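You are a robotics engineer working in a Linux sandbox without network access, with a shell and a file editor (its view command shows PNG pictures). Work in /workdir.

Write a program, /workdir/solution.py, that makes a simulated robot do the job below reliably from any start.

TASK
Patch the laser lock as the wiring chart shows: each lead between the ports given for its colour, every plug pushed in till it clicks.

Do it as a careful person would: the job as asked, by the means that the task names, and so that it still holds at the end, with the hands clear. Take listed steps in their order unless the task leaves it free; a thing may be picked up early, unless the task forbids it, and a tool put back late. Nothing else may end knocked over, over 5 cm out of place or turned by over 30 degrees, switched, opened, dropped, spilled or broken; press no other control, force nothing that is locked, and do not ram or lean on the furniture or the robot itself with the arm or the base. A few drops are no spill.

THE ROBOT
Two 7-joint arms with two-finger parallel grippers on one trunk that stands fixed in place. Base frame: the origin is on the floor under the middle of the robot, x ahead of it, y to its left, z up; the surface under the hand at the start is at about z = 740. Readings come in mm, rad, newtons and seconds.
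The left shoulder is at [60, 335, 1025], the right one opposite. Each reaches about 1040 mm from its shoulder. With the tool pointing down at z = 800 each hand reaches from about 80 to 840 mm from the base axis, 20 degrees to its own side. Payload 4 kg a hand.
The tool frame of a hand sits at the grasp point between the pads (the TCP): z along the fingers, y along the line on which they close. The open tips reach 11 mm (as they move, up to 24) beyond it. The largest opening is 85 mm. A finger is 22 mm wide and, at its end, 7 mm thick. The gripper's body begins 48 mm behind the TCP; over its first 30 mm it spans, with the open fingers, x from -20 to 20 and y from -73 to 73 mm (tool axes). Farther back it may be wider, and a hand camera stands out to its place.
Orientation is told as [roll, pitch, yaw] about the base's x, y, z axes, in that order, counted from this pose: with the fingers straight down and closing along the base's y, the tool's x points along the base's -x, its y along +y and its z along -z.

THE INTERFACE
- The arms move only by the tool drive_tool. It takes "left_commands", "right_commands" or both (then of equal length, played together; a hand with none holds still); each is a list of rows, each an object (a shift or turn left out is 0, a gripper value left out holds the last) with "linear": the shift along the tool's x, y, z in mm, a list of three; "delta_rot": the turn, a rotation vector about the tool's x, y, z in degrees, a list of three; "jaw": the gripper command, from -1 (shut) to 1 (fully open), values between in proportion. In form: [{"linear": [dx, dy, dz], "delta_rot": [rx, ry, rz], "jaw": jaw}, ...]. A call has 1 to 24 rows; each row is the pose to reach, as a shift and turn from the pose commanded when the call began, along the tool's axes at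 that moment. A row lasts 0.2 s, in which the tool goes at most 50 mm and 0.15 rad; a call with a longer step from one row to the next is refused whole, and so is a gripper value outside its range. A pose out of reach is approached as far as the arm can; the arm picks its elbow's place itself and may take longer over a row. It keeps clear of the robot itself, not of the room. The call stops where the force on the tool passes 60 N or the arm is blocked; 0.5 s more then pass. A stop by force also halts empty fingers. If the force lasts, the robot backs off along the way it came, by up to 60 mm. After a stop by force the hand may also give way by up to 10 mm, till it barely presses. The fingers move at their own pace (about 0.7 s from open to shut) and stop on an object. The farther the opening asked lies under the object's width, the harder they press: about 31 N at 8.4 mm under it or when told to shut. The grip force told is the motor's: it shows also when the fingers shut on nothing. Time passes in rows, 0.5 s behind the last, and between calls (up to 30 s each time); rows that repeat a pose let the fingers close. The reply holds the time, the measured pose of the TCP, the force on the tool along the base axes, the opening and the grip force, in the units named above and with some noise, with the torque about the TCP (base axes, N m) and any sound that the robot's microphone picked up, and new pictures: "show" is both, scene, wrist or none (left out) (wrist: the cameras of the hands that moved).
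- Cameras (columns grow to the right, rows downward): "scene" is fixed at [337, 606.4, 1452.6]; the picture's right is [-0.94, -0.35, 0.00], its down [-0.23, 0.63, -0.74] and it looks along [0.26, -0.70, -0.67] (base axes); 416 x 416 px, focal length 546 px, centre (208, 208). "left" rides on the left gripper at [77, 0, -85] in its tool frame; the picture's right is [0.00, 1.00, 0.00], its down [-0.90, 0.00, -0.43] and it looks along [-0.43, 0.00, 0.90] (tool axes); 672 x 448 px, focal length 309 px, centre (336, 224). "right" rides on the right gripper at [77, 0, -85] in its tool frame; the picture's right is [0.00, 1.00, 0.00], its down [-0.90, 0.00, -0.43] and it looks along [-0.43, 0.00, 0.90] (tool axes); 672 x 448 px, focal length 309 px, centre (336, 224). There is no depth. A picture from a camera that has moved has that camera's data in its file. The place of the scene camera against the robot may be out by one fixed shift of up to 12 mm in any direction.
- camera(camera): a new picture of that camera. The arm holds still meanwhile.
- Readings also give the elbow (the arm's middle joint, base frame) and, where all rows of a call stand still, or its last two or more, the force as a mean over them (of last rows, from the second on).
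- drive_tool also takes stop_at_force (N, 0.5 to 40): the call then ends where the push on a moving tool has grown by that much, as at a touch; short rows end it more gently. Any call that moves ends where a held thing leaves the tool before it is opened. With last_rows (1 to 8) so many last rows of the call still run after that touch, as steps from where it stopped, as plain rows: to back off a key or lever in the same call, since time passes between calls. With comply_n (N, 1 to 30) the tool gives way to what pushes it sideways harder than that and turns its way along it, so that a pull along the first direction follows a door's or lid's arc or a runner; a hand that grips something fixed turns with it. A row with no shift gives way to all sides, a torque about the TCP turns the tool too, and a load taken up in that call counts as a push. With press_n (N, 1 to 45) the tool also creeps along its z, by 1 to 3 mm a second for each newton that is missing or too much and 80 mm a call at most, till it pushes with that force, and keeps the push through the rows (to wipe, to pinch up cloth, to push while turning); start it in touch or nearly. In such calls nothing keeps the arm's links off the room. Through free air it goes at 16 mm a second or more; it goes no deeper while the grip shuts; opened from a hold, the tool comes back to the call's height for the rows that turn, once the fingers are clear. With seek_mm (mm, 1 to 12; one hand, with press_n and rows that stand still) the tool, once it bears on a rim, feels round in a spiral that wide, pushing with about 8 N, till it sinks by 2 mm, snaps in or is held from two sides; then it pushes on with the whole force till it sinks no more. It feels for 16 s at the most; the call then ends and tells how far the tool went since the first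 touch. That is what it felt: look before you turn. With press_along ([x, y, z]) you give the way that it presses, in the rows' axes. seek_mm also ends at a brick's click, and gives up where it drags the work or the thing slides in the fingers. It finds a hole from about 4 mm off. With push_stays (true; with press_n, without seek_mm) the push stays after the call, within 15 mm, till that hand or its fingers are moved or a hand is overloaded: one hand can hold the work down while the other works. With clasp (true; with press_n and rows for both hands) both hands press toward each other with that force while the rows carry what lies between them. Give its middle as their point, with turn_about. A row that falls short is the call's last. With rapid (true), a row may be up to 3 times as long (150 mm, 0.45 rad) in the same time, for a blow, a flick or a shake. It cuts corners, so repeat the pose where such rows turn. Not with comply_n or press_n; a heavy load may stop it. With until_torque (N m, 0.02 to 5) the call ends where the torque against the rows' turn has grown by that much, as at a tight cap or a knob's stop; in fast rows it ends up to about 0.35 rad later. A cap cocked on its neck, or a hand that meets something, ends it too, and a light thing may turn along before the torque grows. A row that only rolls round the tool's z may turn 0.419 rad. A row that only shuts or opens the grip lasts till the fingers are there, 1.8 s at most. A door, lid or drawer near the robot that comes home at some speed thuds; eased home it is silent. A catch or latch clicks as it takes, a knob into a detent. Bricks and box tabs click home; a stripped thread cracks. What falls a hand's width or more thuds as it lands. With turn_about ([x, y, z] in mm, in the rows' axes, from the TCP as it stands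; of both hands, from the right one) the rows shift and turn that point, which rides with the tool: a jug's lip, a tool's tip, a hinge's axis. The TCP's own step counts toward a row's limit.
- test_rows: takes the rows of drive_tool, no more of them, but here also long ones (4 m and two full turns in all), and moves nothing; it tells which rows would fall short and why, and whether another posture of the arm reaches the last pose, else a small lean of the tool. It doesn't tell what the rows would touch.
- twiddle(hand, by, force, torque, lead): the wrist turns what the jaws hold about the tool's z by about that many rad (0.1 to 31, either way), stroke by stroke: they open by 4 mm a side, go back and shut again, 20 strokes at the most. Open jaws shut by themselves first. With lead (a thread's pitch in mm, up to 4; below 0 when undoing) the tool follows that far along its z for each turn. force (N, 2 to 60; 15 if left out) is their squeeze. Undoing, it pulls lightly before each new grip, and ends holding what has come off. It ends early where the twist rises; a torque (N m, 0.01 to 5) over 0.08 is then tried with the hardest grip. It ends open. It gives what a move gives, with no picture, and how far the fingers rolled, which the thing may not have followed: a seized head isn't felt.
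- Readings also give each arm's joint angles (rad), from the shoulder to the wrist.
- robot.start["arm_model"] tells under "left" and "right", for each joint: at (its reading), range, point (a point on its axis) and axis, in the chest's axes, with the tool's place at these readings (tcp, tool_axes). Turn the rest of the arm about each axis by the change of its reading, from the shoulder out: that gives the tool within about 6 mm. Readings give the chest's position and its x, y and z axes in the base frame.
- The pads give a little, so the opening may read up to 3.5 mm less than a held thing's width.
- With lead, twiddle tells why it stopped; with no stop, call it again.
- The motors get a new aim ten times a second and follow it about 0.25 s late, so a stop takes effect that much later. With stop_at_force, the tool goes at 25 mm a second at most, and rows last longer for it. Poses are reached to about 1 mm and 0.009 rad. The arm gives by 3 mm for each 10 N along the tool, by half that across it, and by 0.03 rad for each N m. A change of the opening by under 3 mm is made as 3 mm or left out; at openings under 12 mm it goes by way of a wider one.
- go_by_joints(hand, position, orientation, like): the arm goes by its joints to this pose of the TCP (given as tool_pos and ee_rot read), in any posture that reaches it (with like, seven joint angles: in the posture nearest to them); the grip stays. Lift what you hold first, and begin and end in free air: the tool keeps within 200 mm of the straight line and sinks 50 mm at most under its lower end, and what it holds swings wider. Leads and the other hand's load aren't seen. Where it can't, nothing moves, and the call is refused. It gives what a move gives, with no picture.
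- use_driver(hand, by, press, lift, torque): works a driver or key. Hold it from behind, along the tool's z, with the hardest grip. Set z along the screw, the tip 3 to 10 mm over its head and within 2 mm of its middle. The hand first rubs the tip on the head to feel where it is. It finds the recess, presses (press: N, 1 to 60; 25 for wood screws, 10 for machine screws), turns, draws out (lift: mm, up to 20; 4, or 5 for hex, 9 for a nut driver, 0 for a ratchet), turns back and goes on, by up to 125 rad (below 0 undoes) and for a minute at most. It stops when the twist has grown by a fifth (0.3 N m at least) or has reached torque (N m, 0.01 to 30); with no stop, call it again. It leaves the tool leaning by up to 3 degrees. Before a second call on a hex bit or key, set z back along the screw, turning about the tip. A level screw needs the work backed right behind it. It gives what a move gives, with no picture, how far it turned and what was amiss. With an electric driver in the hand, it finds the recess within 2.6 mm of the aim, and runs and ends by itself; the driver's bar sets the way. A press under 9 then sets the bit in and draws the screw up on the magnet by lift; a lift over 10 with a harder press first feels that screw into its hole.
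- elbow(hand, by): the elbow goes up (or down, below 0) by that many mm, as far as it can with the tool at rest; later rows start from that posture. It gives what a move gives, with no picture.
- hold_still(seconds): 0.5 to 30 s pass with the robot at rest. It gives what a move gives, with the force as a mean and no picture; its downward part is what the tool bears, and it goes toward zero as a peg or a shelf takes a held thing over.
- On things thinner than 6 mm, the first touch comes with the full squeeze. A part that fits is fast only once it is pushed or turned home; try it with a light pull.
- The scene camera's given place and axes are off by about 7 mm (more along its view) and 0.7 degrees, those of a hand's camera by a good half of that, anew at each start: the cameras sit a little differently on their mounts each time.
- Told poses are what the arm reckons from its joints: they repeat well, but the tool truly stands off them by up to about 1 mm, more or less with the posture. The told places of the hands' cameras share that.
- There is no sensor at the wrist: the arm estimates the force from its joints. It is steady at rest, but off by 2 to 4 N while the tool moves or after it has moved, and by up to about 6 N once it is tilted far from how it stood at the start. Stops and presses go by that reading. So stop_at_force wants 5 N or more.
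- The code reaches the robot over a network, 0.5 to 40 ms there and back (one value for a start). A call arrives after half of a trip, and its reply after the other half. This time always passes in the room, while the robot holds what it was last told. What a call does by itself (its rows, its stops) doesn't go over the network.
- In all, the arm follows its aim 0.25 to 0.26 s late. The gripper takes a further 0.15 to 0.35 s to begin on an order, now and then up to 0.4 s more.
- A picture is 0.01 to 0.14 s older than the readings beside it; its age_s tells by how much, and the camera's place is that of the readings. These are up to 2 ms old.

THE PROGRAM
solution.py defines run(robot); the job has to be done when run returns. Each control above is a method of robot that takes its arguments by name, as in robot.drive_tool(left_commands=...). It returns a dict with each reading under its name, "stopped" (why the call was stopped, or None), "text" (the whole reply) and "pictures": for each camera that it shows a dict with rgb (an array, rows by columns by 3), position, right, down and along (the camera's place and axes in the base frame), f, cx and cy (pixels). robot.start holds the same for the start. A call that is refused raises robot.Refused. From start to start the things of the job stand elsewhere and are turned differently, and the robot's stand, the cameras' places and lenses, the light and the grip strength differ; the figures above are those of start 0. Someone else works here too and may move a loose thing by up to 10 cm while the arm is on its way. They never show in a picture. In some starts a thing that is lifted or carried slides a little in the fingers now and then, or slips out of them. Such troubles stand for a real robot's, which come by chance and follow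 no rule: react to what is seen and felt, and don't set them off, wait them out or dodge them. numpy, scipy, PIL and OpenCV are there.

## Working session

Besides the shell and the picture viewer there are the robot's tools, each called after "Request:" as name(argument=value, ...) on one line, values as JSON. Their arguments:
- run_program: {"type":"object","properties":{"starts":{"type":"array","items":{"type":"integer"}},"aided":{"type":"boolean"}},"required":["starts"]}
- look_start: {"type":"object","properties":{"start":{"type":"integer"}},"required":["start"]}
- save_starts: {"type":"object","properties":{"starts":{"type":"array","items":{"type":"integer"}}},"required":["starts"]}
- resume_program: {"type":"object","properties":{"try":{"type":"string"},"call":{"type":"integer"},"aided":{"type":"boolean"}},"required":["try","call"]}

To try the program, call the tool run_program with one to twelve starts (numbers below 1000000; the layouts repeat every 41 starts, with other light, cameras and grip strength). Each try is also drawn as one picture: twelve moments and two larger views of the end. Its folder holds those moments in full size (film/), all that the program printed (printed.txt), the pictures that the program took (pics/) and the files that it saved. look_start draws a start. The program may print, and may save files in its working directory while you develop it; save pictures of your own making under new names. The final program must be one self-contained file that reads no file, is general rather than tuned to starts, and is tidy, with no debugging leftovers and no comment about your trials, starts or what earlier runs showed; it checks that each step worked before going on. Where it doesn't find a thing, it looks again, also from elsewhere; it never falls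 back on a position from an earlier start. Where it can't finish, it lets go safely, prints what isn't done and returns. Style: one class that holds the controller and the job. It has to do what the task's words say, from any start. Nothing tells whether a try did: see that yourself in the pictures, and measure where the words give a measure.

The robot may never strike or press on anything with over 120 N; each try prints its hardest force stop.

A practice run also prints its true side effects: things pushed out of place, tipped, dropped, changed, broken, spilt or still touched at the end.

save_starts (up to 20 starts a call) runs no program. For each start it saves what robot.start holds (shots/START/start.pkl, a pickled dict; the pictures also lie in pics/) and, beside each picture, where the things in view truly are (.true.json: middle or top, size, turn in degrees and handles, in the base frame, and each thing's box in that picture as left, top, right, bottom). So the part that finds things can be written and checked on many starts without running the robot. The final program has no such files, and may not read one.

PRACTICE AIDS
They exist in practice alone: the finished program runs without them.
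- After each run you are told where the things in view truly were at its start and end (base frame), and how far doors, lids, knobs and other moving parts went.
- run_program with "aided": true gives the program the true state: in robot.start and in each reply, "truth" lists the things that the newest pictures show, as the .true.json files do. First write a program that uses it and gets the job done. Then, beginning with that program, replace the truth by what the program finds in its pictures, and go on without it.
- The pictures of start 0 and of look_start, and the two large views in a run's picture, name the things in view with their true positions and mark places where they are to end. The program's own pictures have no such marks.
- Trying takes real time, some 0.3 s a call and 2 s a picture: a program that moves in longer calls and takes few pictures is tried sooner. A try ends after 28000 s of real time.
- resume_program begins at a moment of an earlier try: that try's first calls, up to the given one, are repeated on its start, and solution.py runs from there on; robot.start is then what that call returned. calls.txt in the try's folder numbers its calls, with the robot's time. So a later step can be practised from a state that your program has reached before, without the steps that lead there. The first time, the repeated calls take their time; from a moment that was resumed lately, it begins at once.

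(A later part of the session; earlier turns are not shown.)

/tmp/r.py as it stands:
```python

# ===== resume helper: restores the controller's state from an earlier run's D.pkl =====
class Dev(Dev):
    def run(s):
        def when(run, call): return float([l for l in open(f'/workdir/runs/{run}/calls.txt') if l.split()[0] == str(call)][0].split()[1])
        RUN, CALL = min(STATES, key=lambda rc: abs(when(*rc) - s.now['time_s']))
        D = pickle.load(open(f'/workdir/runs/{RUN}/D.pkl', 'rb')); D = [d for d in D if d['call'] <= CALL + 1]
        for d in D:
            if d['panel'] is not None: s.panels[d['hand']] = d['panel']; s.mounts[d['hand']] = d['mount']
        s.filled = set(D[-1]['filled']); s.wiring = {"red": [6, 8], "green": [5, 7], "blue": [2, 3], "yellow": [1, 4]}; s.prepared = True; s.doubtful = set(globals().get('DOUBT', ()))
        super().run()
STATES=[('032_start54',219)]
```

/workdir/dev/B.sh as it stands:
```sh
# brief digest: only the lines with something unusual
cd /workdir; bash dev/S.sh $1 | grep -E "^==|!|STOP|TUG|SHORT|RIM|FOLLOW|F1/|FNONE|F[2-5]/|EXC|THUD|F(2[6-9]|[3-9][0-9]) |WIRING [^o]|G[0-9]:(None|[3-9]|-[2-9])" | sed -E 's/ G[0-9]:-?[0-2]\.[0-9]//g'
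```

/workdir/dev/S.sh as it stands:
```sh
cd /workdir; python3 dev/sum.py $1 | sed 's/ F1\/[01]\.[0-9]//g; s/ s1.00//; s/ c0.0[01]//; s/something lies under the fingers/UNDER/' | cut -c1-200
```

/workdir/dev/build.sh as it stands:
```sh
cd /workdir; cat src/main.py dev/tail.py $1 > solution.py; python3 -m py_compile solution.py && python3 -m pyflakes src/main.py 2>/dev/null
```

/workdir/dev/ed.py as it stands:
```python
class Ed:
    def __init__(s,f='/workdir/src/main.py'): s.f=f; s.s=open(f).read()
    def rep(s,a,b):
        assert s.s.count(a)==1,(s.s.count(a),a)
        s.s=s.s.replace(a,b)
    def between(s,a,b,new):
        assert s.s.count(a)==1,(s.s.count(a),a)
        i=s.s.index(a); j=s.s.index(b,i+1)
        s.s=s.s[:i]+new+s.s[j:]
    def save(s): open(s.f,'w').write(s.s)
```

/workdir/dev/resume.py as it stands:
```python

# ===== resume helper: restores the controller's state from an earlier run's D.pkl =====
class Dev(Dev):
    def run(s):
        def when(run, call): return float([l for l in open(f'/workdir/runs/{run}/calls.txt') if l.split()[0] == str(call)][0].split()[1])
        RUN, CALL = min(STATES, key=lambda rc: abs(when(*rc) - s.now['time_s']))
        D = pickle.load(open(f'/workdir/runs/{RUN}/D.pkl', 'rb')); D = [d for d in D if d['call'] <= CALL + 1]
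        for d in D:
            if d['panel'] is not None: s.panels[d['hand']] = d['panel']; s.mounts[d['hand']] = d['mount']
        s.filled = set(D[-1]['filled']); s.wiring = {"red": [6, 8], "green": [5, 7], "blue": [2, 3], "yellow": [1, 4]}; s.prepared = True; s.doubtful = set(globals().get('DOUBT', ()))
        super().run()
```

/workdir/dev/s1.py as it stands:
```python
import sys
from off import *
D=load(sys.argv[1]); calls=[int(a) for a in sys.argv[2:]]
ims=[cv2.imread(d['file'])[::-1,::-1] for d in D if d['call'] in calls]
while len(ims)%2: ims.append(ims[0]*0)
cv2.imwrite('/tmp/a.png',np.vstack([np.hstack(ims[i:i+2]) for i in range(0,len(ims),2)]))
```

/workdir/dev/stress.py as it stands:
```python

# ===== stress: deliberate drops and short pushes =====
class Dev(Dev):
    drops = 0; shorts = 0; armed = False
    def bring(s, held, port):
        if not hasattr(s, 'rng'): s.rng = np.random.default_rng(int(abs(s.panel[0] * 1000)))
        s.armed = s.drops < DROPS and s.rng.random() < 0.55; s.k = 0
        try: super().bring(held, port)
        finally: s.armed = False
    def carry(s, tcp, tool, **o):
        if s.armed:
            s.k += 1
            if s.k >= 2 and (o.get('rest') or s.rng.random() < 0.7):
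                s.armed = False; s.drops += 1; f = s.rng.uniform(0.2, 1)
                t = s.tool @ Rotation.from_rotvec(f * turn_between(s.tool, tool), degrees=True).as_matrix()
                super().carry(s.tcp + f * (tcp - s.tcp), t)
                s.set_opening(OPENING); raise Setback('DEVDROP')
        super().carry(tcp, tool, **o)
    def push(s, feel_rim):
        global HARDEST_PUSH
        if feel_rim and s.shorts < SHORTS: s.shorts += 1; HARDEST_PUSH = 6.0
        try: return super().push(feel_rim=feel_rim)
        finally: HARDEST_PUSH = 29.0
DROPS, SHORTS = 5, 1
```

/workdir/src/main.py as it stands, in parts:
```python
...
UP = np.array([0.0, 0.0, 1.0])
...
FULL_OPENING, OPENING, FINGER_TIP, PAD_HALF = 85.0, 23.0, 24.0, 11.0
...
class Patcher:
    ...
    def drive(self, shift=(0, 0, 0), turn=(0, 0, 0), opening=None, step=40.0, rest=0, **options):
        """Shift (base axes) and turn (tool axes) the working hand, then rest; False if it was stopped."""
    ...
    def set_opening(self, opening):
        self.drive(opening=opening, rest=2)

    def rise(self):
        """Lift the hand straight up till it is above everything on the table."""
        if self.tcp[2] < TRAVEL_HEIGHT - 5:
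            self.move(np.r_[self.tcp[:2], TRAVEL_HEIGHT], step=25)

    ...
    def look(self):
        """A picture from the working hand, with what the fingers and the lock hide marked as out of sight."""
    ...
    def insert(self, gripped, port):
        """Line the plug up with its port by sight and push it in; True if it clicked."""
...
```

```bash
cd /workdir; sed -n '/#14 LOOK/,/FOLLOW/p' runs/037_start54/log.txt | sed 's/ q\[[^]]*\]//; s/head pan.*//' | cut -c1-130 | head -50; sed -n '/#22 /,/#26 /p' runs/037_start54/calls.txt
```

```text
      #14 LOOK pick
      #15 drive r t380.5 p[378.4, 184.7, 765.7] r[  0.  -10.2 -77. ] F[-0.3  0.6  0. ] w22.9 
      #16 drive r t382.0 p[378.6, 184.6, 766.1] r[  0.1 -10.1 -77.1] F[0.9 0.7 0. ] w12.8 
      #17 drive r t383.7 p[372.3, 213.6, 768.4] r[  0.1 -10.2 -77.1] F[ 4.4 -0.9 -0.8] w12.8 
      #18 drive r t385.6 p[372.3, 213.9, 793.4] r[  0.  -10.1 -77.1] F[ 1.8 -0.7 -2.4] w12.8 
      #19 LOOK bring
  HELD [-6.4 -0.3 21.6] tilt -14.0 prior [-5.2 -0.  20.9] blue [374.2 204.  773.3] yaw -77 pitch -4.0 score 0.80 0.000 
      #20 drive r t388.0 p[375.4, 212.2, 837.2] r[  0.2 -10.3 -77.4] F[ 6.2  0.7 -3.8] w12.8 
      #21 drive r t388.7 p[374.4, 213.7, 836.4] r[  0.1 -10.  -77.3] F[ 9.2 -0.3 -3.7] w12.8 
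      #22 drive r t394.9 p[495.7, 147.9, 837.0] r[  0.4 -13.5  -0.6] F[-0.4  2.  -1.3] w12.8 
      #23 drive r t395.6 p[499.3, 146.8, 837.3] r[  0.  -14.2  -0.5] F[-0.3  1.3 -1.6] w12.8 
      #24 drive r t398.2 p[499.6, 145.7, 801.6] r[  0.  -14.2  -0.5] F[ 0.8  0.4 -1.2] w12.8 
      #25 LOOK insert
  HELD [-4.9 -0.5 21.1] tilt -10.4 prior [-5.2 -0.  20.9] blue [509.5 145.1 782.3] yaw -0 pitch 3.7 score 0.59 0.000 
      #26 drive r t400.2 p[525.2, 145.6, 801.7] r[  0.2 -10.6  -0.8] F[-0.1  0.8 -1.1] w12.8 
  PUSH
      #27 drive r t401.7 p[530.0, 145.6, 801.8] r[  0.2 -10.5  -0.8] F[-2.8 -0.8 -1.6] w12.8 
      #28 drive r t403.0 p[531.1, 145.3, 801.7] r[  0.1 -10.4  -0.7] F[-6.1 -1.7 -0.3] w12.8 
      #29 drive r t404.3 p[531.9, 145.7, 801.8] r[  0.  -10.2  -0.7] F[-8.8 -2.8  0.3] w12.8 
      #30 drive r t405.6 p[532.7, 145.5, 801.9] r[  0.  -10.   -0.7] F[-11.9  -3.3   1.5] w12.8 
      #31 drive r t406.9 p[533.3, 145.6, 802.2] r[-0.1 -9.8 -0.6] F[-15.2  -4.    2.2] w12.8 
      #32 drive r t408.2 p[533.8, 145.5, 802.3] r[-0.1 -9.5 -0.4] F[-17.8  -3.7   1.3] w12.8 
      #33 drive r t409.5 p[534.6, 145.5, 802.1] r[-0.1 -9.3 -0.3] F[-20.9  -4.2   1.7] w12.8 
      #34 drive r t410.8 p[539.3, 145.3, 801.7] r[ 0.  -9.3 -0.3] F[-17.9  -2.4  -0.2] w12.8 
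      #35 drive r t412.3 p[538.9, 145.4, 801.3] r[  0.2 -10.4  -0.8] F[-2.6 -0.4 -1.1] w12.8 
  PUSHED click
      #36 drive r t413.9 p[539.9, 145.8, 802.3] r[  0.2 -10.4  -0.8] F[-1.2 -0.1 -1.2] w23.2 
      #37 drive r t415.1 p[537.8, 147.5, 885.6] r[  0.  -10.3  -0.6] F[  0.5   4.7 -10.6] w23.2 
      #38 drive r t415.9 p[540.1, 146.8, 888.7] r[  0.1 -10.6  -1.1] F[ -0.1   5.9 -10.6] w23.2 
      #39 drive r t418.2 p[401.8, -2.4, 983.9] r[  0.1 -35.3  -0.1] F[ 0.1  0.7 -2.5] w85.3 
      #40 drive r t419.5 p[399.8, 1.0, 980.1] r[  0.1 -34.8  -0.1] F[ 0.  -0.9 -1.9] w85.3 
      #41 LOOK find_panel
  F1/20.8
  FOLLOW [-9.5 -7.2  0.   2.8]
```

```bash
cd /workdir && cp dev/resume.py /tmp/r.py; cat >> /tmp/r.py <<'EOF'
    def release(s):
        super().release()
        if np.linalg.norm(s.force) > 6:
            s.look()
            s.drive(-30 * UP); s.set_opening(FULL_OPENING); s.look()
            s.drive(70 * UP, stop_at_force=7, rest=2); s.look()
            s.drive(np.array([-80., 0, 0]), stop_at_force=7, rest=2); s.look()
STATES=[('032_start54',219)]
EOF
bash dev/build.sh /tmp/r.py
```

```text
(no output)
```

Request:
resume_program(try="032_start54", call=219)

```text
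start 54: the program ran to its end; ended at 464 s after 72 calls; force stops 0; side effects: none; picture: runs/038_start54/film.png
truly, at the start (base frame, mm): yellow patch lead middle [357.0, 90.0, 743.0]; yellow plug middle [462.0, 136.0, 746.0], turned -83.0 degrees; yellow plug middle [470.0, 71.0, 746.0], turned -83.0 degrees; blue patch lead middle [309.0, 287.0, 743.0]; blue plug middle [419.0, 254.0, 746.0], turned -123.0 degrees; blue plug middle [383.0, 199.0, 746.0], turned -123.0 degrees; green patch lead middle [361.0, -182.0, 743.0]; green plug middle [473.0, -157.0, 746.0], turned -94.0 degrees; green plug middle [468.0, -223.0, 746.0], turned -94.0 degrees; red patch lead middle [376.0, -5.0, 743.0]; red plug middle [489.0, 15.0, 746.0], turned -97.0 degrees; red plug middle [481.0, -50.0, 746.0], turned -97.0 degrees; heat shield middle [540.0, 485.0, 797.0], turned -90.0 degrees; lock chassis middle [630.0, 75.0, 790.0], turned -91.0 degrees; steel nozzle middle [415.0, 460.0, 762.0], turned -90.0 degrees; coil spacer middle [580.0, -337.0, 779.0], turned -90.0 degrees
truly, at the end (base frame, mm): yellow patch lead middle [522.0, 138.0, 840.0]; yellow plug middle [550.0, 237.0, 783.0], turned -89.0 degrees; yellow plug middle [549.0, 99.0, 783.0], turned -91.0 degrees; blue patch lead middle [444.0, 180.0, 762.0]; blue plug middle [550.0, 192.0, 782.0], turned -92.0 degrees; blue plug middle [549.0, 145.0, 782.0], turned -91.0 degrees; green patch lead middle [440.0, 8.0, 761.0]; green plug middle [547.0, 53.0, 781.0], turned -90.0 degrees; green plug middle [547.0, -39.0, 782.0], turned -91.0 degrees; red patch lead middle [440.0, -43.0, 762.0]; red plug middle [547.0, 7.0, 782.0], turned -90.0 degrees; red plug middle [546.0, -85.0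, 782.0], turned -91.0 degrees; heat shield middle [540.0, 485.0, 797.0], turned -90.0 degrees; steel nozzle middle [415.0, 460.0, 762.0], turned -90.0 degrees; trap coil middle [450.0, -379.0, 749.0], turned -86.0 degrees; coil spacer middle [580.0, -385.0, 779.0], turned -90.0 degrees
8 filled; t 464.5 ; notes 0
```

```bash
cd /workdir; bash dev/S.sh 038; sed -n '/PUSHED/,/LOOK find_panel/p' runs/038_start54/log.txt | sed 's/ q\[[^]]*\]//; s/head pan[^]]*\]//' | cut -c1-130 | head -30; cd dev; python3 s1.py 038_start54 $(grep "LOOK release" ../runs/038_start54/log.txt | grep -o '[0-9]*' )
```

```text
== 038_start54

 #23 b[381, 175] y-76 s0.78 c0.22 ->3r H(-5,22,-14) H(-4,22,-10) F21 adv9 ok STOP#62 G1:0.4 G2:0.5 G3:-0.0 G4:-0.1 G5:1.8 G6:1.4 G7:0.8 G8:0.7
  PUSHED click
      #55 drive r t441.2 p[540.7, 145.9, 803.6] r[  0.  -10.4  -0.5] F[-1.1 -0.2 -3. ] w23.2 
      #56 drive r t442.5 p[539.1, 148.2, 887.4] r[  0.  -10.5  -0.4] F[ 0.   2.8 -9.1] w23.2 
      #57 drive r t443.2 p[540.2, 146.4, 888.7] r[  0.2 -10.8  -0.8] F[-0.1  5.4 -9.4] w23.2 
      #58 LOOK release
      #59 drive r t443.9 p[542.6, 143.8, 864.0] r[  0.5 -11.   -1. ] F[0.4 1.2 0.1] w23.2 
      #60 drive r t446.0 p[543.1, 144.2, 863.0] r[  0.4 -10.5  -1.1] F[-0.3  1.  -1.3] w85.3 
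      #61 LOOK release
      #62 drive r t449.9 p[539.5, 147.0, 928.6] r[  1.1 -10.   -0.9] F[-1.1  4.  -7.1] w84.4  stopped in row 4 (right hand): the f
      #63 LOOK release
      #64 drive r t454.0 p[460.6, 146.0, 929.9] r[  0.8 -10.2  -0.9] F[ 1.1  0.2 -1.4] w85.3 
      #65 LOOK release
      #66 drive r t456.1 p[400.7, -0.7, 981.7] r[ -0.5 -35.    0.3] F[ 0.1  0.3 -1.6] w85.3 
      #67 LOOK find_panel
```

View /tmp/a.png

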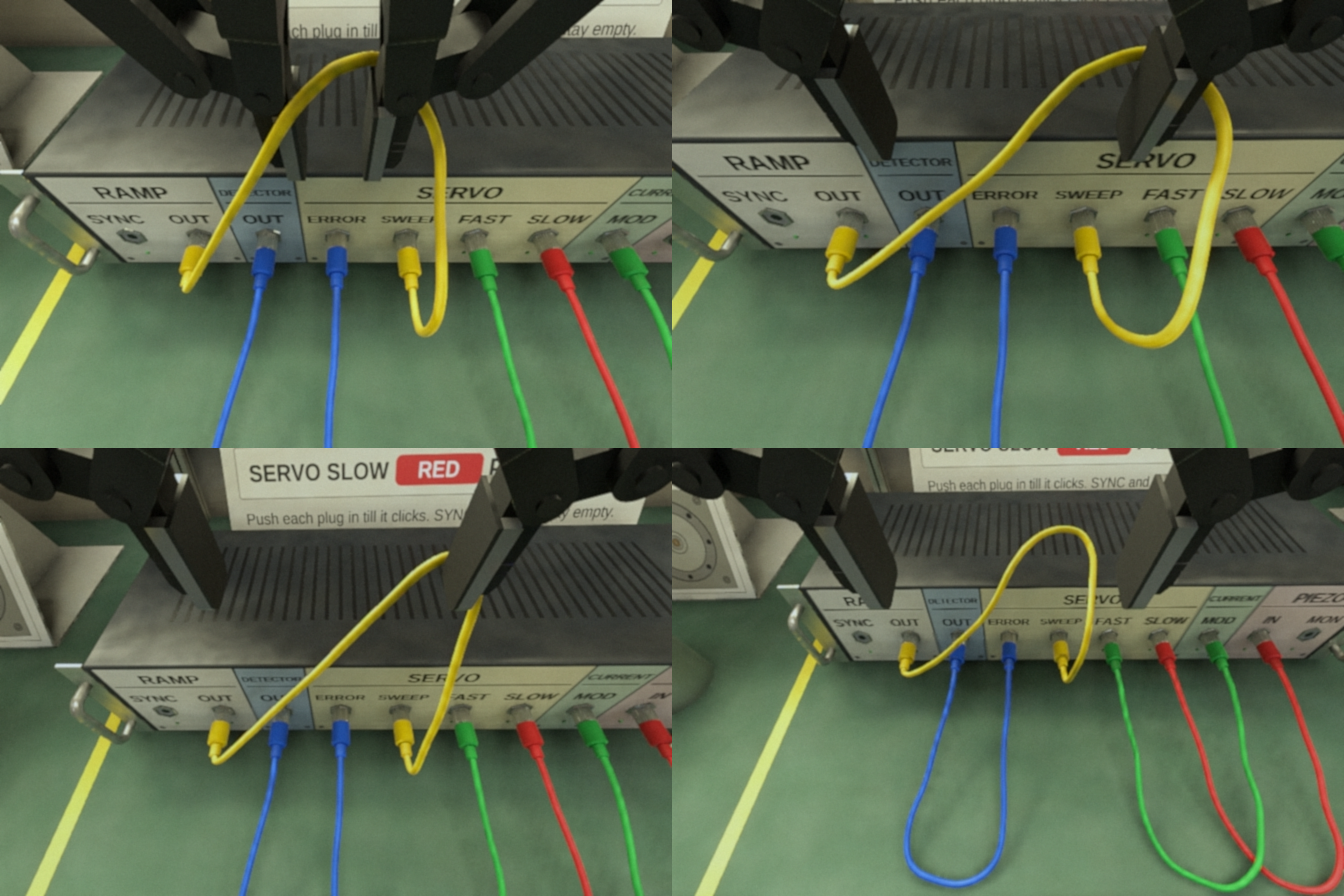

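```bash
cd /workdir && cat > /tmp/e.py <<'EOF'
import sys; sys.path.insert(0,'/workdir/dev')
from ed import Ed
e=Ed()
e.rep('''    def release(self):
        self.set_opening(OPENING)
        self.rise()
''','''    def release(self):
        """Open the fingers and lift them clear; a cord that hangs on them is eased off before it can drag the lock."""
        self.set_opening(OPENING)
        self.rise()
        if np.linalg.norm(self.force) > 6.5:
            self.drive(-25 * UP)
            self.set_opening(FULL_OPENING)
            for shift in ((0, 0, 70), (-80, 0, 0), (0, 0, 40)):
                self.drive(np.array(shift, float), rest=2, stop_at_force=7)
''')
e.save()
EOF
python3 /tmp/e.py; cp src/main.py src/v10.py; bash dev/build.sh; awk 'length>120{print FNR": "$0}' src/main.py
```

```text
(no output)
```

Request:
run_program(starts=[59,60,61,62,63,64,65,66,67,68,69,70])

```text
start 59: the program ran to its end; ended at 434 s after 270 calls; force stops 0; side effects: none; picture: runs/039_start59/film.png
truly, at the start (base frame, mm): yellow patch lead middle [345.0, 3.0, 743.0]; yellow plug middle [456.0, 29.0, 746.0], turned -94.0 degrees; yellow plug middle [452.0, -37.0, 746.0], turned -94.0 degrees; blue patch lead middle [346.0, 181.0, 743.0]; blue plug middle [460.0, 194.0, 746.0], turned -100.0 degrees; blue plug middle [448.0, 129.0, 746.0], turned -100.0 degrees; green patch lead middle [325.0, -305.0, 743.0]; green plug middle [424.0, -248.0, 746.0], turned -77.0 degrees; green plug middle [439.0, -313.0, 746.0], turned -77.0 degrees; red patch lead middle [343.0, -154.0, 743.0]; red plug middle [456.0, -134.0, 746.0], turned -96.0 degrees; red plug middle [449.0, -199.0, 746.0], turned -96.0 degrees; lock chassis middle [618.0,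 -82.0, 790.0], turned -89.0 degrees; coil spacer middle [580.0, -437.0, 779.0], turned -90.0 degrees; coil spacer middle [580.0, -485.0, 779.0], turned -90.0 degrees; trap coil middle [450.0, -479.0, 749.0], turned -86.0 degrees
truly, at the end (base frame, mm): yellow patch lead middle [429.0, 8.0, 762.0]; yellow plug middle [533.0, 77.0, 782.0], turned -89.0 degrees; yellow plug middle [535.0, -61.0, 782.0], turned -89.0 degrees; blue patch lead middle [427.0, 4.0, 764.0]; blue plug middle [534.0, 31.0, 783.0], turned -89.0 degrees; blue plug middle [535.0, -15.0, 782.0], turned -89.0 degrees; green patch lead middle [431.0, -155.0, 761.0]; green plug middle [537.0, -107.0, 781.0], turned -89.0 degrees; green plug middle [539.0, -199.0, 782.0], turned -89.0 degrees; red patch lead middle [432.0, -207.0, 762.0]; red plug middle [537.0, -153.0, 782.0], turned -89.0 degrees; red plug middle [540.0, -245.0, 782.0], turned -89.0 degrees; coil spacer middle [580.0, -437.0, 779.0], turned -90.0 degrees; trap coil middle [450.0, -479.0, 749.0], turned -86.0 degrees; coil spacer middle [580.0, -485.0, 779.0], turned -90.0 degrees; coil spacer middle [580.0, -533.0, 779.0], turned -90.0 degrees
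8 filled; t 434.4 ; notes 1

start 60: the program ran to its end; ended at 419 s after 260 calls; force stops 0; side effects: none; picture: runs/039_start60/film.png
truly, at the start (base frame, mm): yellow patch lead middle [268.0, -14.0, 743.0]; yellow plug middle [372.0, 33.0, 746.0], turned -82.0 degrees; yellow plug middle [381.0, -32.0, 746.0], turned -82.0 degrees; blue patch lead middle [327.0, 176.0, 743.0]; blue plug middle [441.0, 178.0, 746.0], turned -106.0 degrees; blue plug middle [423.0, 114.0, 746.0], turned -106.0 degrees; green patch lead middle [286.0, -203.0, 743.0]; green plug middle [400.0, -199.0, 747.0], turned -105.0 degrees; green plug middle [383.0, -263.0, 746.0], turned -105.0 degrees; red patch lead middle [296.0, -173.0, 745.0]; red plug middle [366.0, -89.0, 746.0], turned -64.0 degrees; red plug middle [413.0, -145.0, 746.0], turned -59.0 degrees; coil spacer middle [530.0, -437.0, 779.0], turned -90.0 degrees; coil spacer middle [530.0, -485.0, 779.0], turned -90.0 degrees; trap coil middle [400.0, -479.0, 749.0], turned -86.0 degrees; heat shield middle [490.0, 385.0, 797.0], turned -90.0 degrees
truly, at the end (base frame, mm): yellow patch lead middle [393.0, 23.0, 762.0]; yellow plug middle [495.0, 106.0, 782.0], turned -90.0 degrees; yellow plug middle [496.0, -32.0, 782.0], turned -89.0 degrees; blue patch lead middle [396.0, 18.0, 767.0]; blue plug middle [495.0, 60.0, 782.0], turned -88.0 degrees; blue plug middle [495.0, 14.0, 782.0], turned -92.0 degrees; green patch lead middle [412.0, -107.0, 770.0]; green plug middle [495.0, -78.0, 782.0], turned -89.0 degrees; green plug middle [496.0, -170.0, 782.0], turned -90.0 degrees; red patch lead middle [401.0, -133.0, 765.0]; red plug middle [496.0, -123.0, 782.0], turned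 -91.0 degrees; red plug middle [495.0, -215.0, 782.0], turned -93.0 degrees; heat shield middle [490.0, 385.0, 797.0], turned -90.0 degrees; coil spacer middle [530.0, -437.0, 779.0], turned -90.0 degrees; coil spacer middle [530.0, -485.0, 779.0], turned -90.0 degrees; steel nozzle middle [365.0, 360.0, 762.0], turned -90.0 degrees
8 filled; t 419.2 ; notes 0

start 61: the program ran to its end; ended at 447 s after 263 calls; force stops 0; side effects: none; picture: runs/039_start61/film.png
truly, at the start (base frame, mm): yellow patch lead middle [329.0, -42.0, 743.0]; yellow plug middle [419.0, 28.0, 746.0], turned -69.0 degrees; yellow plug middle [443.0, -33.0, 746.0], turned -69.0 degrees; blue patch lead middle [281.0, 152.0, 743.0]; blue plug middle [395.0, 146.0, 746.0], turned -110.0 degrees; blue plug middle [372.0, 84.0, 746.0], turned -110.0 degrees; green patch lead middle [332.0, -361.0, 743.0]; green plug middle [436.0, -312.0, 746.0], turned -82.0 degrees; green plug middle [445.0, -378.0, 746.0], turned -82.0 degrees; red patch lead middle [312.0, -204.0, 743.0]; red plug middle [388.0, -119.0, 746.0], turned -59.0 degrees; red plug middle [423.0, -175.0, 746.0], turned -59.0 degrees; coil spacer middle [530.0, -487.0, 779.0], turned -90.0 degrees; coil spacer middle [530.0, -535.0, 779.0], turned -90.0 degrees; coil spacer middle [530.0, -583.0, 779.0], turned -90.0 degrees; trap coil middle [400.0, -530.0, 749.0], turned -86.0 degrees
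truly, at the end (base frame, mm): yellow patch lead middle [390.0, -14.0, 761.0]; yellow plug middle [495.0, -82.0, 782.0], turned -90.0 degrees; blue patch lead middle [388.0, -16.0, 764.0]; blue plug middle [495.0, 10.0, 782.0], turned -90.0 degrees; blue plug middle [495.0, -36.0, 782.0], turned -90.0 degrees; green patch lead middle [389.0, -173.0, 763.0]; green plug middle [496.0, -128.0, 782.0], turned -90.0 degrees; green plug middle [496.0, -220.0, 782.0], turned -90.0 degrees; red patch lead middle [389.0, -220.0, 761.0]; red plug middle [496.0, -174.0, 782.0], turned -90.0 degrees; red plug middle [495.0, -266.0, 782.0], turned -90.0 degrees; heat shield middle [490.0, 335.0, 797.0], turned -90.0 degrees; coil spacer middle [530.0, -487.0, 779.0], turned -90.0 degrees; steel nozzle middle [365.0, 310.0, 762.0], turned -90.0 degrees; coil spacer middle [530.0, -535.0, 779.0], turned -90.0 degrees; gasket peg middle [345.0, 390.0, 751.0], turned -90.0 degrees
8 filled; t 447.2 ; notes 0

start 62: the program ran to its end; ended at 425 s after 262 calls; force stops 0; side effects: none; picture: runs/039_start62/film.png
truly, at the start (base frame, mm): yellow patch lead middle [317.0, 92.0, 743.0]; yellow plug middle [430.0, 114.0, 746.0], turned -96.0 degrees; yellow plug middle [423.0, 48.0, 746.0], turned -96.0 degrees; blue patch lead middle [364.0, 254.0, 743.0]; blue plug middle [477.0, 272.0, 746.0], turned -98.0 degrees; blue plug middle [468.0, 207.0, 746.0], turned -98.0 degrees; green patch lead middle [341.0, -154.0, 743.0]; green plug middle [453.0, -132.0, 746.0], turned -96.0 degrees; green plug middle [446.0, -198.0, 746.0], turned -96.0 degrees; red patch lead middle [365.0, -39.0, 743.0]; red plug middle [470.0, 6.0, 746.0], turned -84.0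 degrees; red plug middle [478.0, -60.0, 746.0], turned -84.0 degrees; coil spacer middle [580.0, -337.0, 779.0], turned -90.0 degrees; lock chassis middle [623.0, 84.0, 790.0], turned -92.0 degrees; trap coil middle [450.0, -380.0, 749.0], turned -86.0 degrees; coil spacer middle [580.0, -385.0, 779.0], turned -90.0 degrees
truly, at the end (base frame, mm): yellow patch lead middle [440.0, 184.0, 764.0]; yellow plug middle [547.0, 248.0, 782.0], turned -92.0 degrees; yellow plug middle [542.0, 110.0, 782.0], turned -93.0 degrees; blue patch lead middle [438.0, 178.0, 761.0]; blue plug middle [546.0, 202.0, 782.0], turned -93.0 degrees; blue plug middle [543.0, 156.0, 782.0], turned -92.0 degrees; green patch lead middle [432.0, 24.0, 762.0]; green plug middle [540.0, 64.0, 782.0], turned -92.0 degrees; green plug middle [536.0, -28.0, 782.0], turned -93.0 degrees; red patch lead middle [430.0, -30.0, 762.0]; red plug middle [538.0, 18.0, 782.0], turned -92.0 degrees; red plug middle [535.0, -74.0, 782.0], turned -92.0 degrees; heat shield middle [540.0, 485.0, 797.0], turned -90.0 degrees; steel nozzle middle [415.0, 460.0, 762.0], turned -90.0 degrees; coil spacer middle [580.0, -385.0, 779.0], turned -90.0 degrees; trap coil middle [450.0, -380.0, 749.0], turned -86.0 degrees
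8 filled; t 425.4 ; notes 0

start 63: the program ran to its end; ended at 412 s after 253 calls; force stops 0; side effects: none; picture: runs/039_start63/film.png
truly, at the start (base frame, mm): yellow patch lead middle [305.0, -26.0, 743.0]; yellow plug middle [414.0, 7.0, 746.0], turned -90.0 degrees; yellow plug middle [414.0, -59.0, 746.0], turned -90.0 degrees; blue patch lead middle [278.0, 186.0, 743.0]; blue plug middle [388.0, 154.0, 746.0], turned -123.0 degrees; blue plug middle [352.0, 99.0, 746.0], turned -123.0 degrees; green patch lead middle [323.0, -280.0, 743.0]; green plug middle [413.0, -209.0, 746.0], turned -69.0 degrees; green plug middle [437.0, -270.0, 746.0], turned -69.0 degrees; red patch lead middle [292.0, -116.0, 743.0]; red plug middle [405.0, -94.0, 746.0], turned -95.0 degrees; red plug middle [398.0, -159.0, 746.0], turned -95.0 degrees; coil spacer middle [530.0, -437.0, 779.0], turned -90.0 degrees; lock chassis middle [574.0, -30.0, 790.0], turned -89.0 degrees; coil spacer middle [530.0, -485.0, 779.0], turned -90.0 degrees; spacer stand middle [530.0, -485.0, 751.0], turned -90.0 degrees
truly, at the end (base frame, mm): yellow patch lead middle [386.0, 60.0, 764.0]; yellow plug middle [490.0, 130.0, 782.0], turned -89.0 degrees; yellow plug middle [492.0, -8.0, 782.0], turned -89.0 degrees; blue patch lead middle [384.0, 60.0, 761.0]; blue plug middle [490.0, 84.0, 782.0], turned -89.0 degrees; blue plug middle [491.0, 38.0, 782.0], turned -89.0 degrees; green patch lead middle [387.0, -100.0, 763.0]; green plug middle [493.0, -54.0, 782.0], turned -89.0 degrees; green plug middle [495.0, -146.0, 782.0], turned -89.0 degrees; red patch lead middle [388.0, -155.0, 762.0]; red plug middle [492.0, -100.0, 783.0], turned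 -89.0 degrees; red plug middle [495.0, -192.0, 782.0], turned -89.0 degrees; heat shield middle [490.0, 385.0, 797.0], turned -90.0 degrees; coil spacer middle [530.0, -437.0, 779.0], turned -90.0 degrees; coil spacer middle [530.0, -485.0, 779.0], turned -90.0 degrees; steel nozzle middle [365.0, 360.0, 762.0], turned -90.0 degrees
8 filled; t 412.4 ; notes 0

start 64: the program ran to its end; ended at 485 s after 291 calls; force stops 0; side effects: none; picture: runs/039_start64/film.png
truly, at the start (base frame, mm): yellow patch lead middle [267.0, -47.0, 743.0]; yellow plug middle [381.0, -53.0, 746.0], turned -109.0 degrees; yellow plug middle [359.0, -115.0, 746.0], turned -107.0 degrees; blue patch lead middle [282.0, 172.0, 743.0]; blue plug middle [387.0, 218.0, 746.0], turned -83.0 degrees; blue plug middle [395.0, 153.0, 746.0], turned -83.0 degrees; green patch lead middle [326.0, -251.0, 743.0]; green plug middle [439.0, -269.0, 746.0], turned -116.0 degrees; green plug middle [410.0, -328.0, 746.0], turned -116.0 degrees; red patch lead middle [322.0, -114.0, 744.0]; red plug middle [435.0, -98.0, 746.0], turned -96.0 degrees; red plug middle [425.0, -164.0, 746.0], turned -100.0 degrees; coil spacer middle [530.0, -437.0, 779.0], turned -90.0 degrees; coil spacer middle [530.0, -485.0, 779.0], turned -90.0 degrees; coil spacer middle [530.0, -533.0, 779.0], turned -90.0 degrees; trap coil middle [400.0, -479.0, 749.0], turned -86.0 degrees
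truly, at the end (base frame, mm): yellow patch lead middle [393.0, -19.0, 760.0]; yellow plug middle [499.0, 50.0, 781.0], turned -89.0 degrees; yellow plug middle [495.0, -87.0, 782.0], turned -91.0 degrees; blue patch lead middle [398.0, 1.0, 773.0]; blue plug middle [498.0, 4.0, 781.0], turned -90.0 degrees; blue plug middle [496.0, -41.0, 782.0], turned 88.0 degrees; green patch lead middle [404.0, -163.0, 772.0]; green plug middle [495.0, -133.0, 782.0], turned -92.0 degrees; green plug middle [494.0, -225.0, 782.0], turned -93.0 degrees; red patch lead middle [392.0, -199.0, 765.0]; red plug middle [495.0, -179.0, 782.0], turned -92.0 degrees; red plug middle [493.0, -271.0, 782.0], turned -91.0 degrees; heat shield middle [490.0, 385.0, 797.0], turned -90.0 degrees; coil spacer middle [530.0, -437.0, 779.0], turned -90.0 degrees; coil spacer middle [530.0, -485.0, 779.0], turned -90.0 degrees; steel nozzle middle [365.0, 360.0, 762.0], turned -90.0 degrees
8 filled; t 484.9 ; notes 1

start 65: the program ran to its end; ended at 411 s after 254 calls; force stops 0; side effects: none; picture: runs/039_start65/film.png
truly, at the start (base frame, mm): yellow patch lead middle [277.0, 35.0, 745.0]; yellow plug middle [377.0, 69.0, 746.0], turned -90.0 degrees; yellow plug middle [395.0, 10.0, 746.0], turned -88.0 degrees; blue patch lead middle [298.0, 124.0, 744.0]; blue plug middle [368.0, 219.0, 746.0], turned -53.0 degrees; blue plug middle [402.0, 163.0, 746.0], turned -53.0 degrees; green patch lead middle [301.0, -197.0, 743.0]; green plug middle [413.0, -219.0, 746.0], turned -118.0 degrees; green plug middle [382.0, -277.0, 746.0], turned -118.0 degrees; red patch lead middle [319.0, -108.0, 743.0]; red plug middle [428.0, -73.0, 746.0], turned -89.0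 degrees; red plug middle [429.0, -138.0, 746.0], turned -89.0 degrees; heat shield middle [490.0, 435.0, 797.0], turned -90.0 degrees; lock chassis middle [571.0, -18.0, 790.0], turned -89.0 degrees; steel nozzle middle [365.0, 410.0, 762.0], turned -90.0 degrees; coil spacer middle [530.0, -387.0, 779.0], turned -90.0 degrees
truly, at the end (base frame, mm): yellow patch lead middle [383.0, 69.0, 763.0]; yellow plug middle [486.0, 142.0, 782.0], turned -89.0 degrees; yellow plug middle [489.0, 4.0, 782.0], turned -89.0 degrees; blue patch lead middle [381.0, 74.0, 763.0]; blue plug middle [486.0, 96.0, 782.0], turned -89.0 degrees; blue plug middle [487.0, 50.0, 782.0], turned -89.0 degrees; green patch lead middle [383.0, -88.0, 763.0]; green plug middle [490.0, -42.0, 782.0], turned -89.0 degrees; green plug middle [491.0, -134.0, 782.0], turned -89.0 degrees; red patch lead middle [384.0, -142.0, 761.0]; red plug middle [489.0, -88.0, 781.0], turned -89.0 degrees; red plug middle [492.0, -180.0, 782.0], turned -89.0 degrees; heat shield middle [490.0, 435.0, 797.0], turned -90.0 degrees; coil spacer middle [530.0, -387.0, 779.0], turned -90.0 degrees; coil spacer middle [530.0, -435.0, 779.0], turned -90.0 degrees; coil spacer middle [530.0, -483.0, 779.0], turned -90.0 degrees
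8 filled; t 411.2 ; notes 0

start 66: the program ran to its end; ended at 417 s after 257 calls; force stops 0; side effects: none; picture: runs/039_start66/film.png
truly, at the start (base frame, mm): yellow patch lead middle [420.0, 2.0, 743.0]; yellow plug middle [487.0, 95.0, 746.0], turned -53.0 degrees; yellow plug middle [527.0, 42.0, 746.0], turned -53.0 degrees; blue patch lead middle [334.0, 199.0, 743.0]; blue plug middle [447.0, 214.0, 746.0], turned -99.0 degrees; blue plug middle [437.0, 149.0, 746.0], turned -99.0 degrees; green patch lead middle [388.0, -203.0, 743.0]; green plug middle [501.0, -182.0, 746.0], turned -95.0 degrees; green plug middle [494.0, -247.0, 746.0], turned -96.0 degrees; red patch lead middle [399.0, -125.0, 744.0]; red plug middle [478.0, -45.0, 746.0], turned -59.0 degrees; red plug middle [511.0, -99.0, 746.0], turned -67.0 degrees; steel nozzle middle [465.0, 410.0, 762.0], turned -90.0 degrees; heat shield middle [590.0, 435.0, 797.0], turned -90.0 degrees; coil spacer middle [630.0, -387.0, 779.0], turned -90.0 degrees; trap coil middle [500.0, -430.0, 749.0], turned -86.0 degrees
truly, at the end (base frame, mm): yellow patch lead middle [491.0, 85.0, 761.0]; yellow plug middle [596.0, 156.0, 782.0], turned -90.0 degrees; yellow plug middle [595.0, 18.0, 782.0], turned -90.0 degrees; blue patch lead middle [488.0, 85.0, 763.0]; blue plug middle [596.0, 110.0, 782.0], turned -90.0 degrees; blue plug middle [596.0, 64.0, 782.0], turned -90.0 degrees; green patch lead middle [489.0, -73.0, 764.0]; green plug middle [595.0, -28.0, 782.0], turned -90.0 degrees; green plug middle [596.0, -120.0, 782.0], turned -90.0 degrees; red patch lead middle [489.0, -118.0, 762.0]; red plug middle [596.0, -74.0, 782.0], turned -90.0 degrees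; red plug middle [596.0, -166.0, 782.0], turned -90.0 degrees; steel nozzle middle [465.0, 410.0, 762.0], turned -90.0 degrees; heat shield middle [590.0, 435.0, 797.0], turned -90.0 degrees; trap coil middle [500.0, -430.0, 749.0], turned -86.0 degrees; gasket peg middle [445.0, 490.0, 751.0], turned -90.0 degrees
8 filled; t 416.9 ; notes 0

start 67: the program ran to its end; ended at 451 s after 272 calls; force stops 0; side effects: none; picture: runs/039_start67/film.png
truly, at the start (base frame, mm): yellow patch lead middle [412.0, 54.0, 744.0]; yellow plug middle [495.0, 126.0, 746.0], turned -74.0 degrees; yellow plug middle [533.0, 60.0, 746.0], turned -69.0 degrees; blue patch lead middle [415.0, 197.0, 743.0]; blue plug middle [515.0, 252.0, 746.0], turned -78.0 degrees; blue plug middle [529.0, 188.0, 746.0], turned -78.0 degrees; green patch lead middle [402.0, -179.0, 743.0]; green plug middle [515.0, -199.0, 746.0], turned -117.0 degrees; green plug middle [485.0, -258.0, 746.0], turned -117.0 degrees; red patch lead middle [414.0, 26.0, 745.0]; red plug middle [529.0, 2.0, 747.0], turned -115.0 degrees; red plug middle [493.0, -52.0, 746.0], turned -121.0 degrees; trap coil middle [500.0, -429.0, 749.0], turned -86.0 degrees; coil spacer middle [630.0, -387.0, 779.0], turned -90.0 degrees; coil spacer middle [630.0, -435.0, 779.0], turned -90.0 degrees; lock chassis middle [679.0, 4.0, 790.0], turned -89.0 degrees
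truly, at the end (base frame, mm): yellow patch lead middle [510.0, 51.0, 763.0]; yellow plug middle [596.0, 25.0, 781.0], turned -88.0 degrees; blue patch lead middle [498.0, 74.0, 763.0]; blue plug middle [595.0, 118.0, 782.0], turned -89.0 degrees; blue plug middle [595.0, 72.0, 782.0], turned -89.0 degrees; green patch lead middle [491.0, -66.0, 762.0]; green plug middle [597.0, -20.0, 782.0], turned -89.0 degrees; green plug middle [598.0, -112.0, 782.0], turned -89.0 degrees; red patch lead middle [499.0, -85.0, 761.0]; red plug middle [598.0, -65.0, 782.0], turned -91.0 degrees; red plug middle [599.0, -157.0, 781.0], turned -91.0 degrees; steel nozzle middle [465.0, 410.0, 762.0], turned -90.0 degrees; heat shield middle [590.0, 435.0, 797.0], turned -90.0 degrees; trap coil middle [500.0, -429.0, 749.0], turned -86.0 degrees; gasket peg middle [445.0, 490.0, 751.0], turned -90.0 degrees; coil spacer middle [630.0, -387.0, 779.0], turned -90.0 degrees
8 filled; t 450.8 ; notes 1

start 68: the program ran to its end; ended at 455 s after 282 calls; force stops 0; side effects: none; picture: runs/039_start68/film.png
truly, at the start (base frame, mm): yellow patch lead middle [293.0, 69.0, 744.0]; yellow plug middle [386.0, 134.0, 746.0], turned -68.0 degrees; yellow plug middle [407.0, 74.0, 746.0], turned -71.0 degrees; blue patch lead middle [301.0, 212.0, 743.0]; blue plug middle [400.0, 269.0, 746.0], turned -77.0 degrees; blue plug middle [415.0, 205.0, 746.0], turned -77.0 degrees; green patch lead middle [242.0, -133.0, 743.0]; green plug middle [352.0, -102.0, 746.0], turned -91.0 degrees; green plug middle [351.0, -168.0, 746.0], turned -91.0 degrees; red patch lead middle [280.0, 32.0, 744.0]; red plug middle [392.0, 15.0, 747.0], turned -115.0 degrees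; red plug middle [367.0, -45.0, 746.0], turned -118.0 degrees; coil spacer middle [530.0, -337.0, 779.0], turned -90.0 degrees; lock chassis middle [569.0, 93.0, 790.0], turned -90.0 degrees; coil spacer middle [530.0, -385.0, 779.0], turned -90.0 degrees; trap coil middle [400.0, -379.0, 749.0], turned -86.0 degrees
truly, at the end (base frame, mm): yellow patch lead middle [392.0, 152.0, 767.0]; yellow plug middle [486.0, 253.0, 782.0], turned -87.0 degrees; yellow plug middle [487.0, 116.0, 782.0], turned -89.0 degrees; blue patch lead middle [380.0, 181.0, 761.0]; blue plug middle [487.0, 208.0, 782.0], turned -90.0 degrees; blue plug middle [486.0, 162.0, 781.0], turned -89.0 degrees; green patch lead middle [380.0, 27.0, 763.0]; green plug middle [487.0, 70.0, 782.0], turned -90.0 degrees; green plug middle [487.0, -22.0, 782.0], turned -90.0 degrees; red patch lead middle [393.0, 14.0, 762.0]; red plug middle [487.0, 24.0, 782.0], turned -92.0 degrees; red plug middle [487.0, -68.0, 782.0], turned -91.0 degrees; heat shield middle [490.0, 485.0, 797.0], turned -90.0 degrees; coil spacer middle [530.0, -385.0, 779.0], turned -90.0 degrees; coil spacer middle [530.0, -433.0, 779.0], turned -90.0 degrees; coil spacer middle [530.0, -337.0, 779.0], turned -90.0 degrees
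8 filled; t 455.3 ; notes 0

start 69: the program ran to its end; ended at 420 s after 257 calls; force stops 0; side effects: none; picture: runs/039_start69/film.png
truly, at the start (base frame, mm): yellow patch lead middle [315.0, 121.0, 743.0]; yellow plug middle [432.0, 138.0, 746.0], turned -104.0 degrees; yellow plug middle [416.0, 74.0, 746.0], turned -104.0 degrees; blue patch lead middle [271.0, 230.0, 743.0]; blue plug middle [385.0, 225.0, 746.0], turned -109.0 degrees; blue plug middle [364.0, 163.0, 746.0], turned -109.0 degrees; green patch lead middle [292.0, -236.0, 743.0]; green plug middle [394.0, -184.0, 746.0], turned -80.0 degrees; green plug middle [406.0, -249.0, 746.0], turned -80.0 degrees; red patch lead middle [299.0, -106.0, 743.0]; red plug middle [380.0, -25.0, 746.0], turned -62.0 degrees; red plug middle [411.0, -84.0, 746.0], turned -62.0 degrees; lock chassis middle [565.0, 25.0, 790.0], turned -90.0 degrees; coil spacer middle [530.0, -387.0, 779.0], turned -90.0 degrees; coil spacer middle [530.0, -435.0, 779.0], turned -90.0 degrees; heat shield middle [490.0, 435.0, 797.0], turned -90.0 degrees
truly, at the end (base frame, mm): yellow patch lead middle [379.0, 108.0, 761.0]; yellow plug middle [483.0, 185.0, 782.0], turned -89.0 degrees; yellow plug middle [483.0, 48.0, 782.0], turned -90.0 degrees; blue patch lead middle [375.0, 114.0, 763.0]; blue plug middle [483.0, 140.0, 782.0], turned -90.0 degrees; blue plug middle [482.0, 94.0, 782.0], turned -89.0 degrees; green patch lead middle [376.0, -43.0, 763.0]; green plug middle [483.0, 2.0, 782.0], turned -89.0 degrees; green plug middle [483.0, -90.0, 782.0], turned -90.0 degrees; red patch lead middle [376.0, -96.0, 762.0]; red plug middle [482.0, -44.0, 782.0], turned -90.0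 degrees; red plug middle [483.0, -136.0, 782.0], turned -90.0 degrees; heat shield middle [490.0, 435.0, 797.0], turned -90.0 degrees; coil spacer middle [530.0, -387.0, 779.0], turned -90.0 degrees; coil spacer middle [530.0, -435.0, 779.0], turned -90.0 degrees; coil spacer middle [530.0, -483.0, 779.0], turned -90.0 degrees
8 filled; t 419.8 ; notes 0

start 70: the program ran to its end; ended at 426 s after 263 calls; force stops 0; side effects: none; picture: runs/039_start70/film.png
truly, at the start (base frame, mm): yellow patch lead middle [279.0, 92.0, 743.0]; yellow plug middle [389.0, 123.0, 746.0], turned -91.0 degrees; yellow plug middle [388.0, 58.0, 746.0], turned -91.0 degrees; blue patch lead middle [311.0, 187.0, 743.0]; blue plug middle [419.0, 225.0, 746.0], turned -87.0 degrees; blue plug middle [422.0, 159.0, 746.0], turned -87.0 degrees; green patch lead middle [245.0, -235.0, 743.0]; green plug middle [335.0, -165.0, 746.0], turned -69.0 degrees; green plug middle [359.0, -227.0, 746.0], turned -69.0 degrees; red patch lead middle [278.0, -28.0, 743.0]; red plug middle [393.0, -26.0, 746.0], turned -106.0 degrees; red plug middle [375.0, -89.0, 746.0], turned -106.0 degrees; lock chassis middle [570.0, 1.0, 790.0], turned -88.0 degrees; coil spacer middle [530.0, -387.0, 779.0], turned -90.0 degrees; heat shield middle [490.0, 435.0, 797.0], turned -90.0 degrees; steel nozzle middle [365.0, 410.0, 762.0], turned -90.0 degrees
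truly, at the end (base frame, mm): yellow patch lead middle [381.0, 87.0, 762.0]; yellow plug middle [484.0, 160.0, 782.0], turned -88.0 degrees; yellow plug middle [488.0, 22.0, 782.0], turned -89.0 degrees; blue patch lead middle [378.0, 85.0, 763.0]; blue plug middle [485.0, 114.0, 782.0], turned -89.0 degrees; blue plug middle [486.0, 68.0, 782.0], turned -88.0 degrees; green patch lead middle [384.0, -75.0, 764.0]; green plug middle [489.0, -24.0, 783.0], turned -88.0 degrees; green plug middle [491.0, -116.0, 782.0], turned -88.0 degrees; red patch lead middle [385.0, -114.0, 763.0]; red plug middle [490.0, -70.0, 782.0], turned -88.0 degrees; red plug middle [493.0, -162.0, 782.0], turned -89.0 degrees; heat shield middle [490.0, 435.0, 797.0], turned -90.0 degrees; coil spacer middle [530.0, -387.0, 779.0], turned -90.0 degrees; coil spacer middle [530.0, -435.0, 779.0], turned -90.0 degrees; coil spacer middle [530.0, -483.0, 779.0], turned -90.0 degrees
8 filled; t 425.6 ; notes 0
```

```bash
cd /workdir; bash dev/B.sh 039; python3 dev/f1.py 039 | head -1
```

```text
== 039_start59
 #195 b[445, 131] y-10 ->3l STOP#205 !#205 the plug could not be carried on.
== 039_start60
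== 039_start61
== 039_start62
== 039_start63
== 039_start64
 #31 b[385, 219] y7 ->2l STOP#40 !#40 the plug could not be carried on.
 #75 g[409, -326] y-26 ->7r H(-5,21,-13) H(-5,21,-12) F12 adv7 ok F2/0.2
 #105 y[380, -52] y-19 c0.07 ->1r H(-6,21,-12) H(-6,21,-10) F11 adv8 ok F2/0.4
 #163 r[424, -162] y-10 ->8r H(-5,21,-12) H(-5,21,-12) F18 adv9 ok F2/0.5
 #194 r[435, -98] y5 c0.02 ->6r H(-5,21,-13) H(-5,21,-14) F22 adv8 ok F2/0.2
 #225 y[358, -131] y-52 c0.04 ->4r H(-6,21,-12) H(-6,21,-12) F12 adv7 ok F2/0.2
 #255 g[444, -264] y-52 s0.74 c0.07 ->5r H(-4,24,-23) H(-4,24,-15) F17 adv8 ok F2/0.1
== 039_start65
== 039_start66
== 039_start67
 #141 r[548, -8] y-38 ->6r !#150 the red plug slipped in the fingers.
== 039_start68
 #174 r[430, 68] y-69 c0.07 ->6r H(-6,21,-26) H(-5,20,-26) F28 adv10 SHORT H(-5,20,-27) G6:3.3 PRESS PINCH7 F15 adv4 ok
== 039_start69
== 039_start70
 #228 g[330, -134] y65 s0.99 c0.20 ->5r STOP#237 H(-8,23,1) H(-8,24,-0) F21 adv10 ok
96 mean F 15.0 sd 4.4 max 27.9 clicks 95.0
```

```bash
cd /workdir; for x in "59 20[3-8]" "64 \(3[89]\|4[0-3]\)" "67 1\(4[89]\|5[0-3]\)"; do set -- $x; grep "#$2 " runs/039_start$1/log.txt | sed 's/ q\[[^]]*\]//; s/head pan[^]]*\]//' | cut -c1-260; echo; done; cd dev; python3 s1.py 039_start64 $(grep "LOOK find_panel" ../runs/039_start64/log.txt | grep -o '[0-9]*' | sed -n '4,5p')
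```

```text
      #203 drive l t326.3 p[438.1, 129.9, 765.7] r[  0.3 -10.1  -9.7] F[ 1.1 -0.9  0.8] w22.9
      #204 drive l t328.0 p[438.1, 129.8, 765.9] r[  0.3 -10.1  -9.7] F[ 1.5 -0.7  1. ] w12.8
      #205 drive l t329.3 p[438.1, 129.7, 787.4] r[  0.3 -10.1  -9.7] F[ 0.1 -0.1 -2.9] w0.0 stopped in row 1 (left hand): the held thing left the tool; the commanded pose is now the measured one
      #206 drive l t331.0 p[438.1, 129.7, 787.4] r[  0.3 -10.1  -9.7] F[ 0.1 -0.1 -2.8] w22.9
      #207 drive l t332.5 p[438.4, 130.2, 890.5] r[  0.3 -10.2  -9.7] F[-1.3  0.  -1.6] w22.9
      #208 drive l t334.6 p[399.8, -0.3, 980.0] r[  0.  -34.8   0. ] F[ 0.3  0.2 -1.3] w85.1

      #38 drive l t81.8 p[377.1, 218.3, 765.8] r[  0.  -10.    7.3] F[ 0.1  1.2 -0.9] w22.8 
      #39 drive l t83.5 p[377.1, 218.3, 765.9] r[  0.  -10.    7.3] F[ 0.2  1.  -0.8] w12.9 
      #40 drive l t85.5 p[377.6, 218.3, 791.4] r[  0.  -10.    7.3] F[-0.6 -0.1 -1.2] w0.0  stopped in row 3 (left hand): the held thing left the tool; the commanded pose is now the measured one
      #41 drive l t87.3 p[377.6, 218.3, 791.4] r[  0.  -10.    7.3] F[-0.5 -0.1 -1.1] w22.8 
      #42 drive l t88.6 p[377.9, 218.6, 889.9] r[  0.  -10.1   7.3] F[ 0.5  0.6 -1.2] w22.8 
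      #43 drive l t90.9 p[399.3, -0.5, 980.2] r[ -0.1 -34.8   0.2] F[ 1.1 -0.8  0.2] w85.3 

      #148 drive r t247.4 p[536.9, -0.7, 767.4] r[  0.  -17.9 -34.8] F[ 2.4 -0.5  0.1] w22.9 
      #149 drive r t249.0 p[537.4, -0.4, 767.6] r[  0.  -17.9 -34.3] F[ 1.4 -0.5 -0.1] w12.8 
      #150 drive r t250.9 p[537.3, -0.4, 792.9] r[  0.  -17.9 -34.3] F[ 1.5 -0.3  0.4] w12.8 
      #151 LOOK bring
      #152 drive r t252.7 p[511.4, -1.3, 792.6] r[  0.  -18.  -34.3] F[ 2.2 -1.2  0.4] w12.8 
      #153 drive r t254.2 p[512.0, -1.0, 769.0] r[  0.  -17.9 -34.3] F[ 1.9  1.3 -0.6] w12.8 
```

View /tmp/a.png

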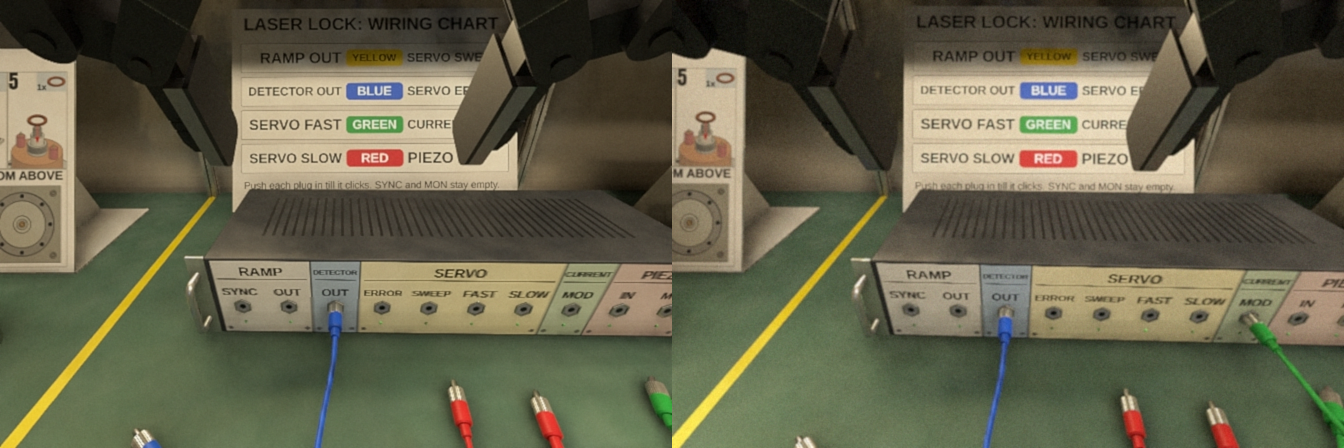

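```bash
cd /workdir; bash dev/build.sh dev/stress.py; tail -2 solution.py
```

```text
        finally: HARDEST_PUSH = 29.0
DROPS, SHORTS = 5, 1
```

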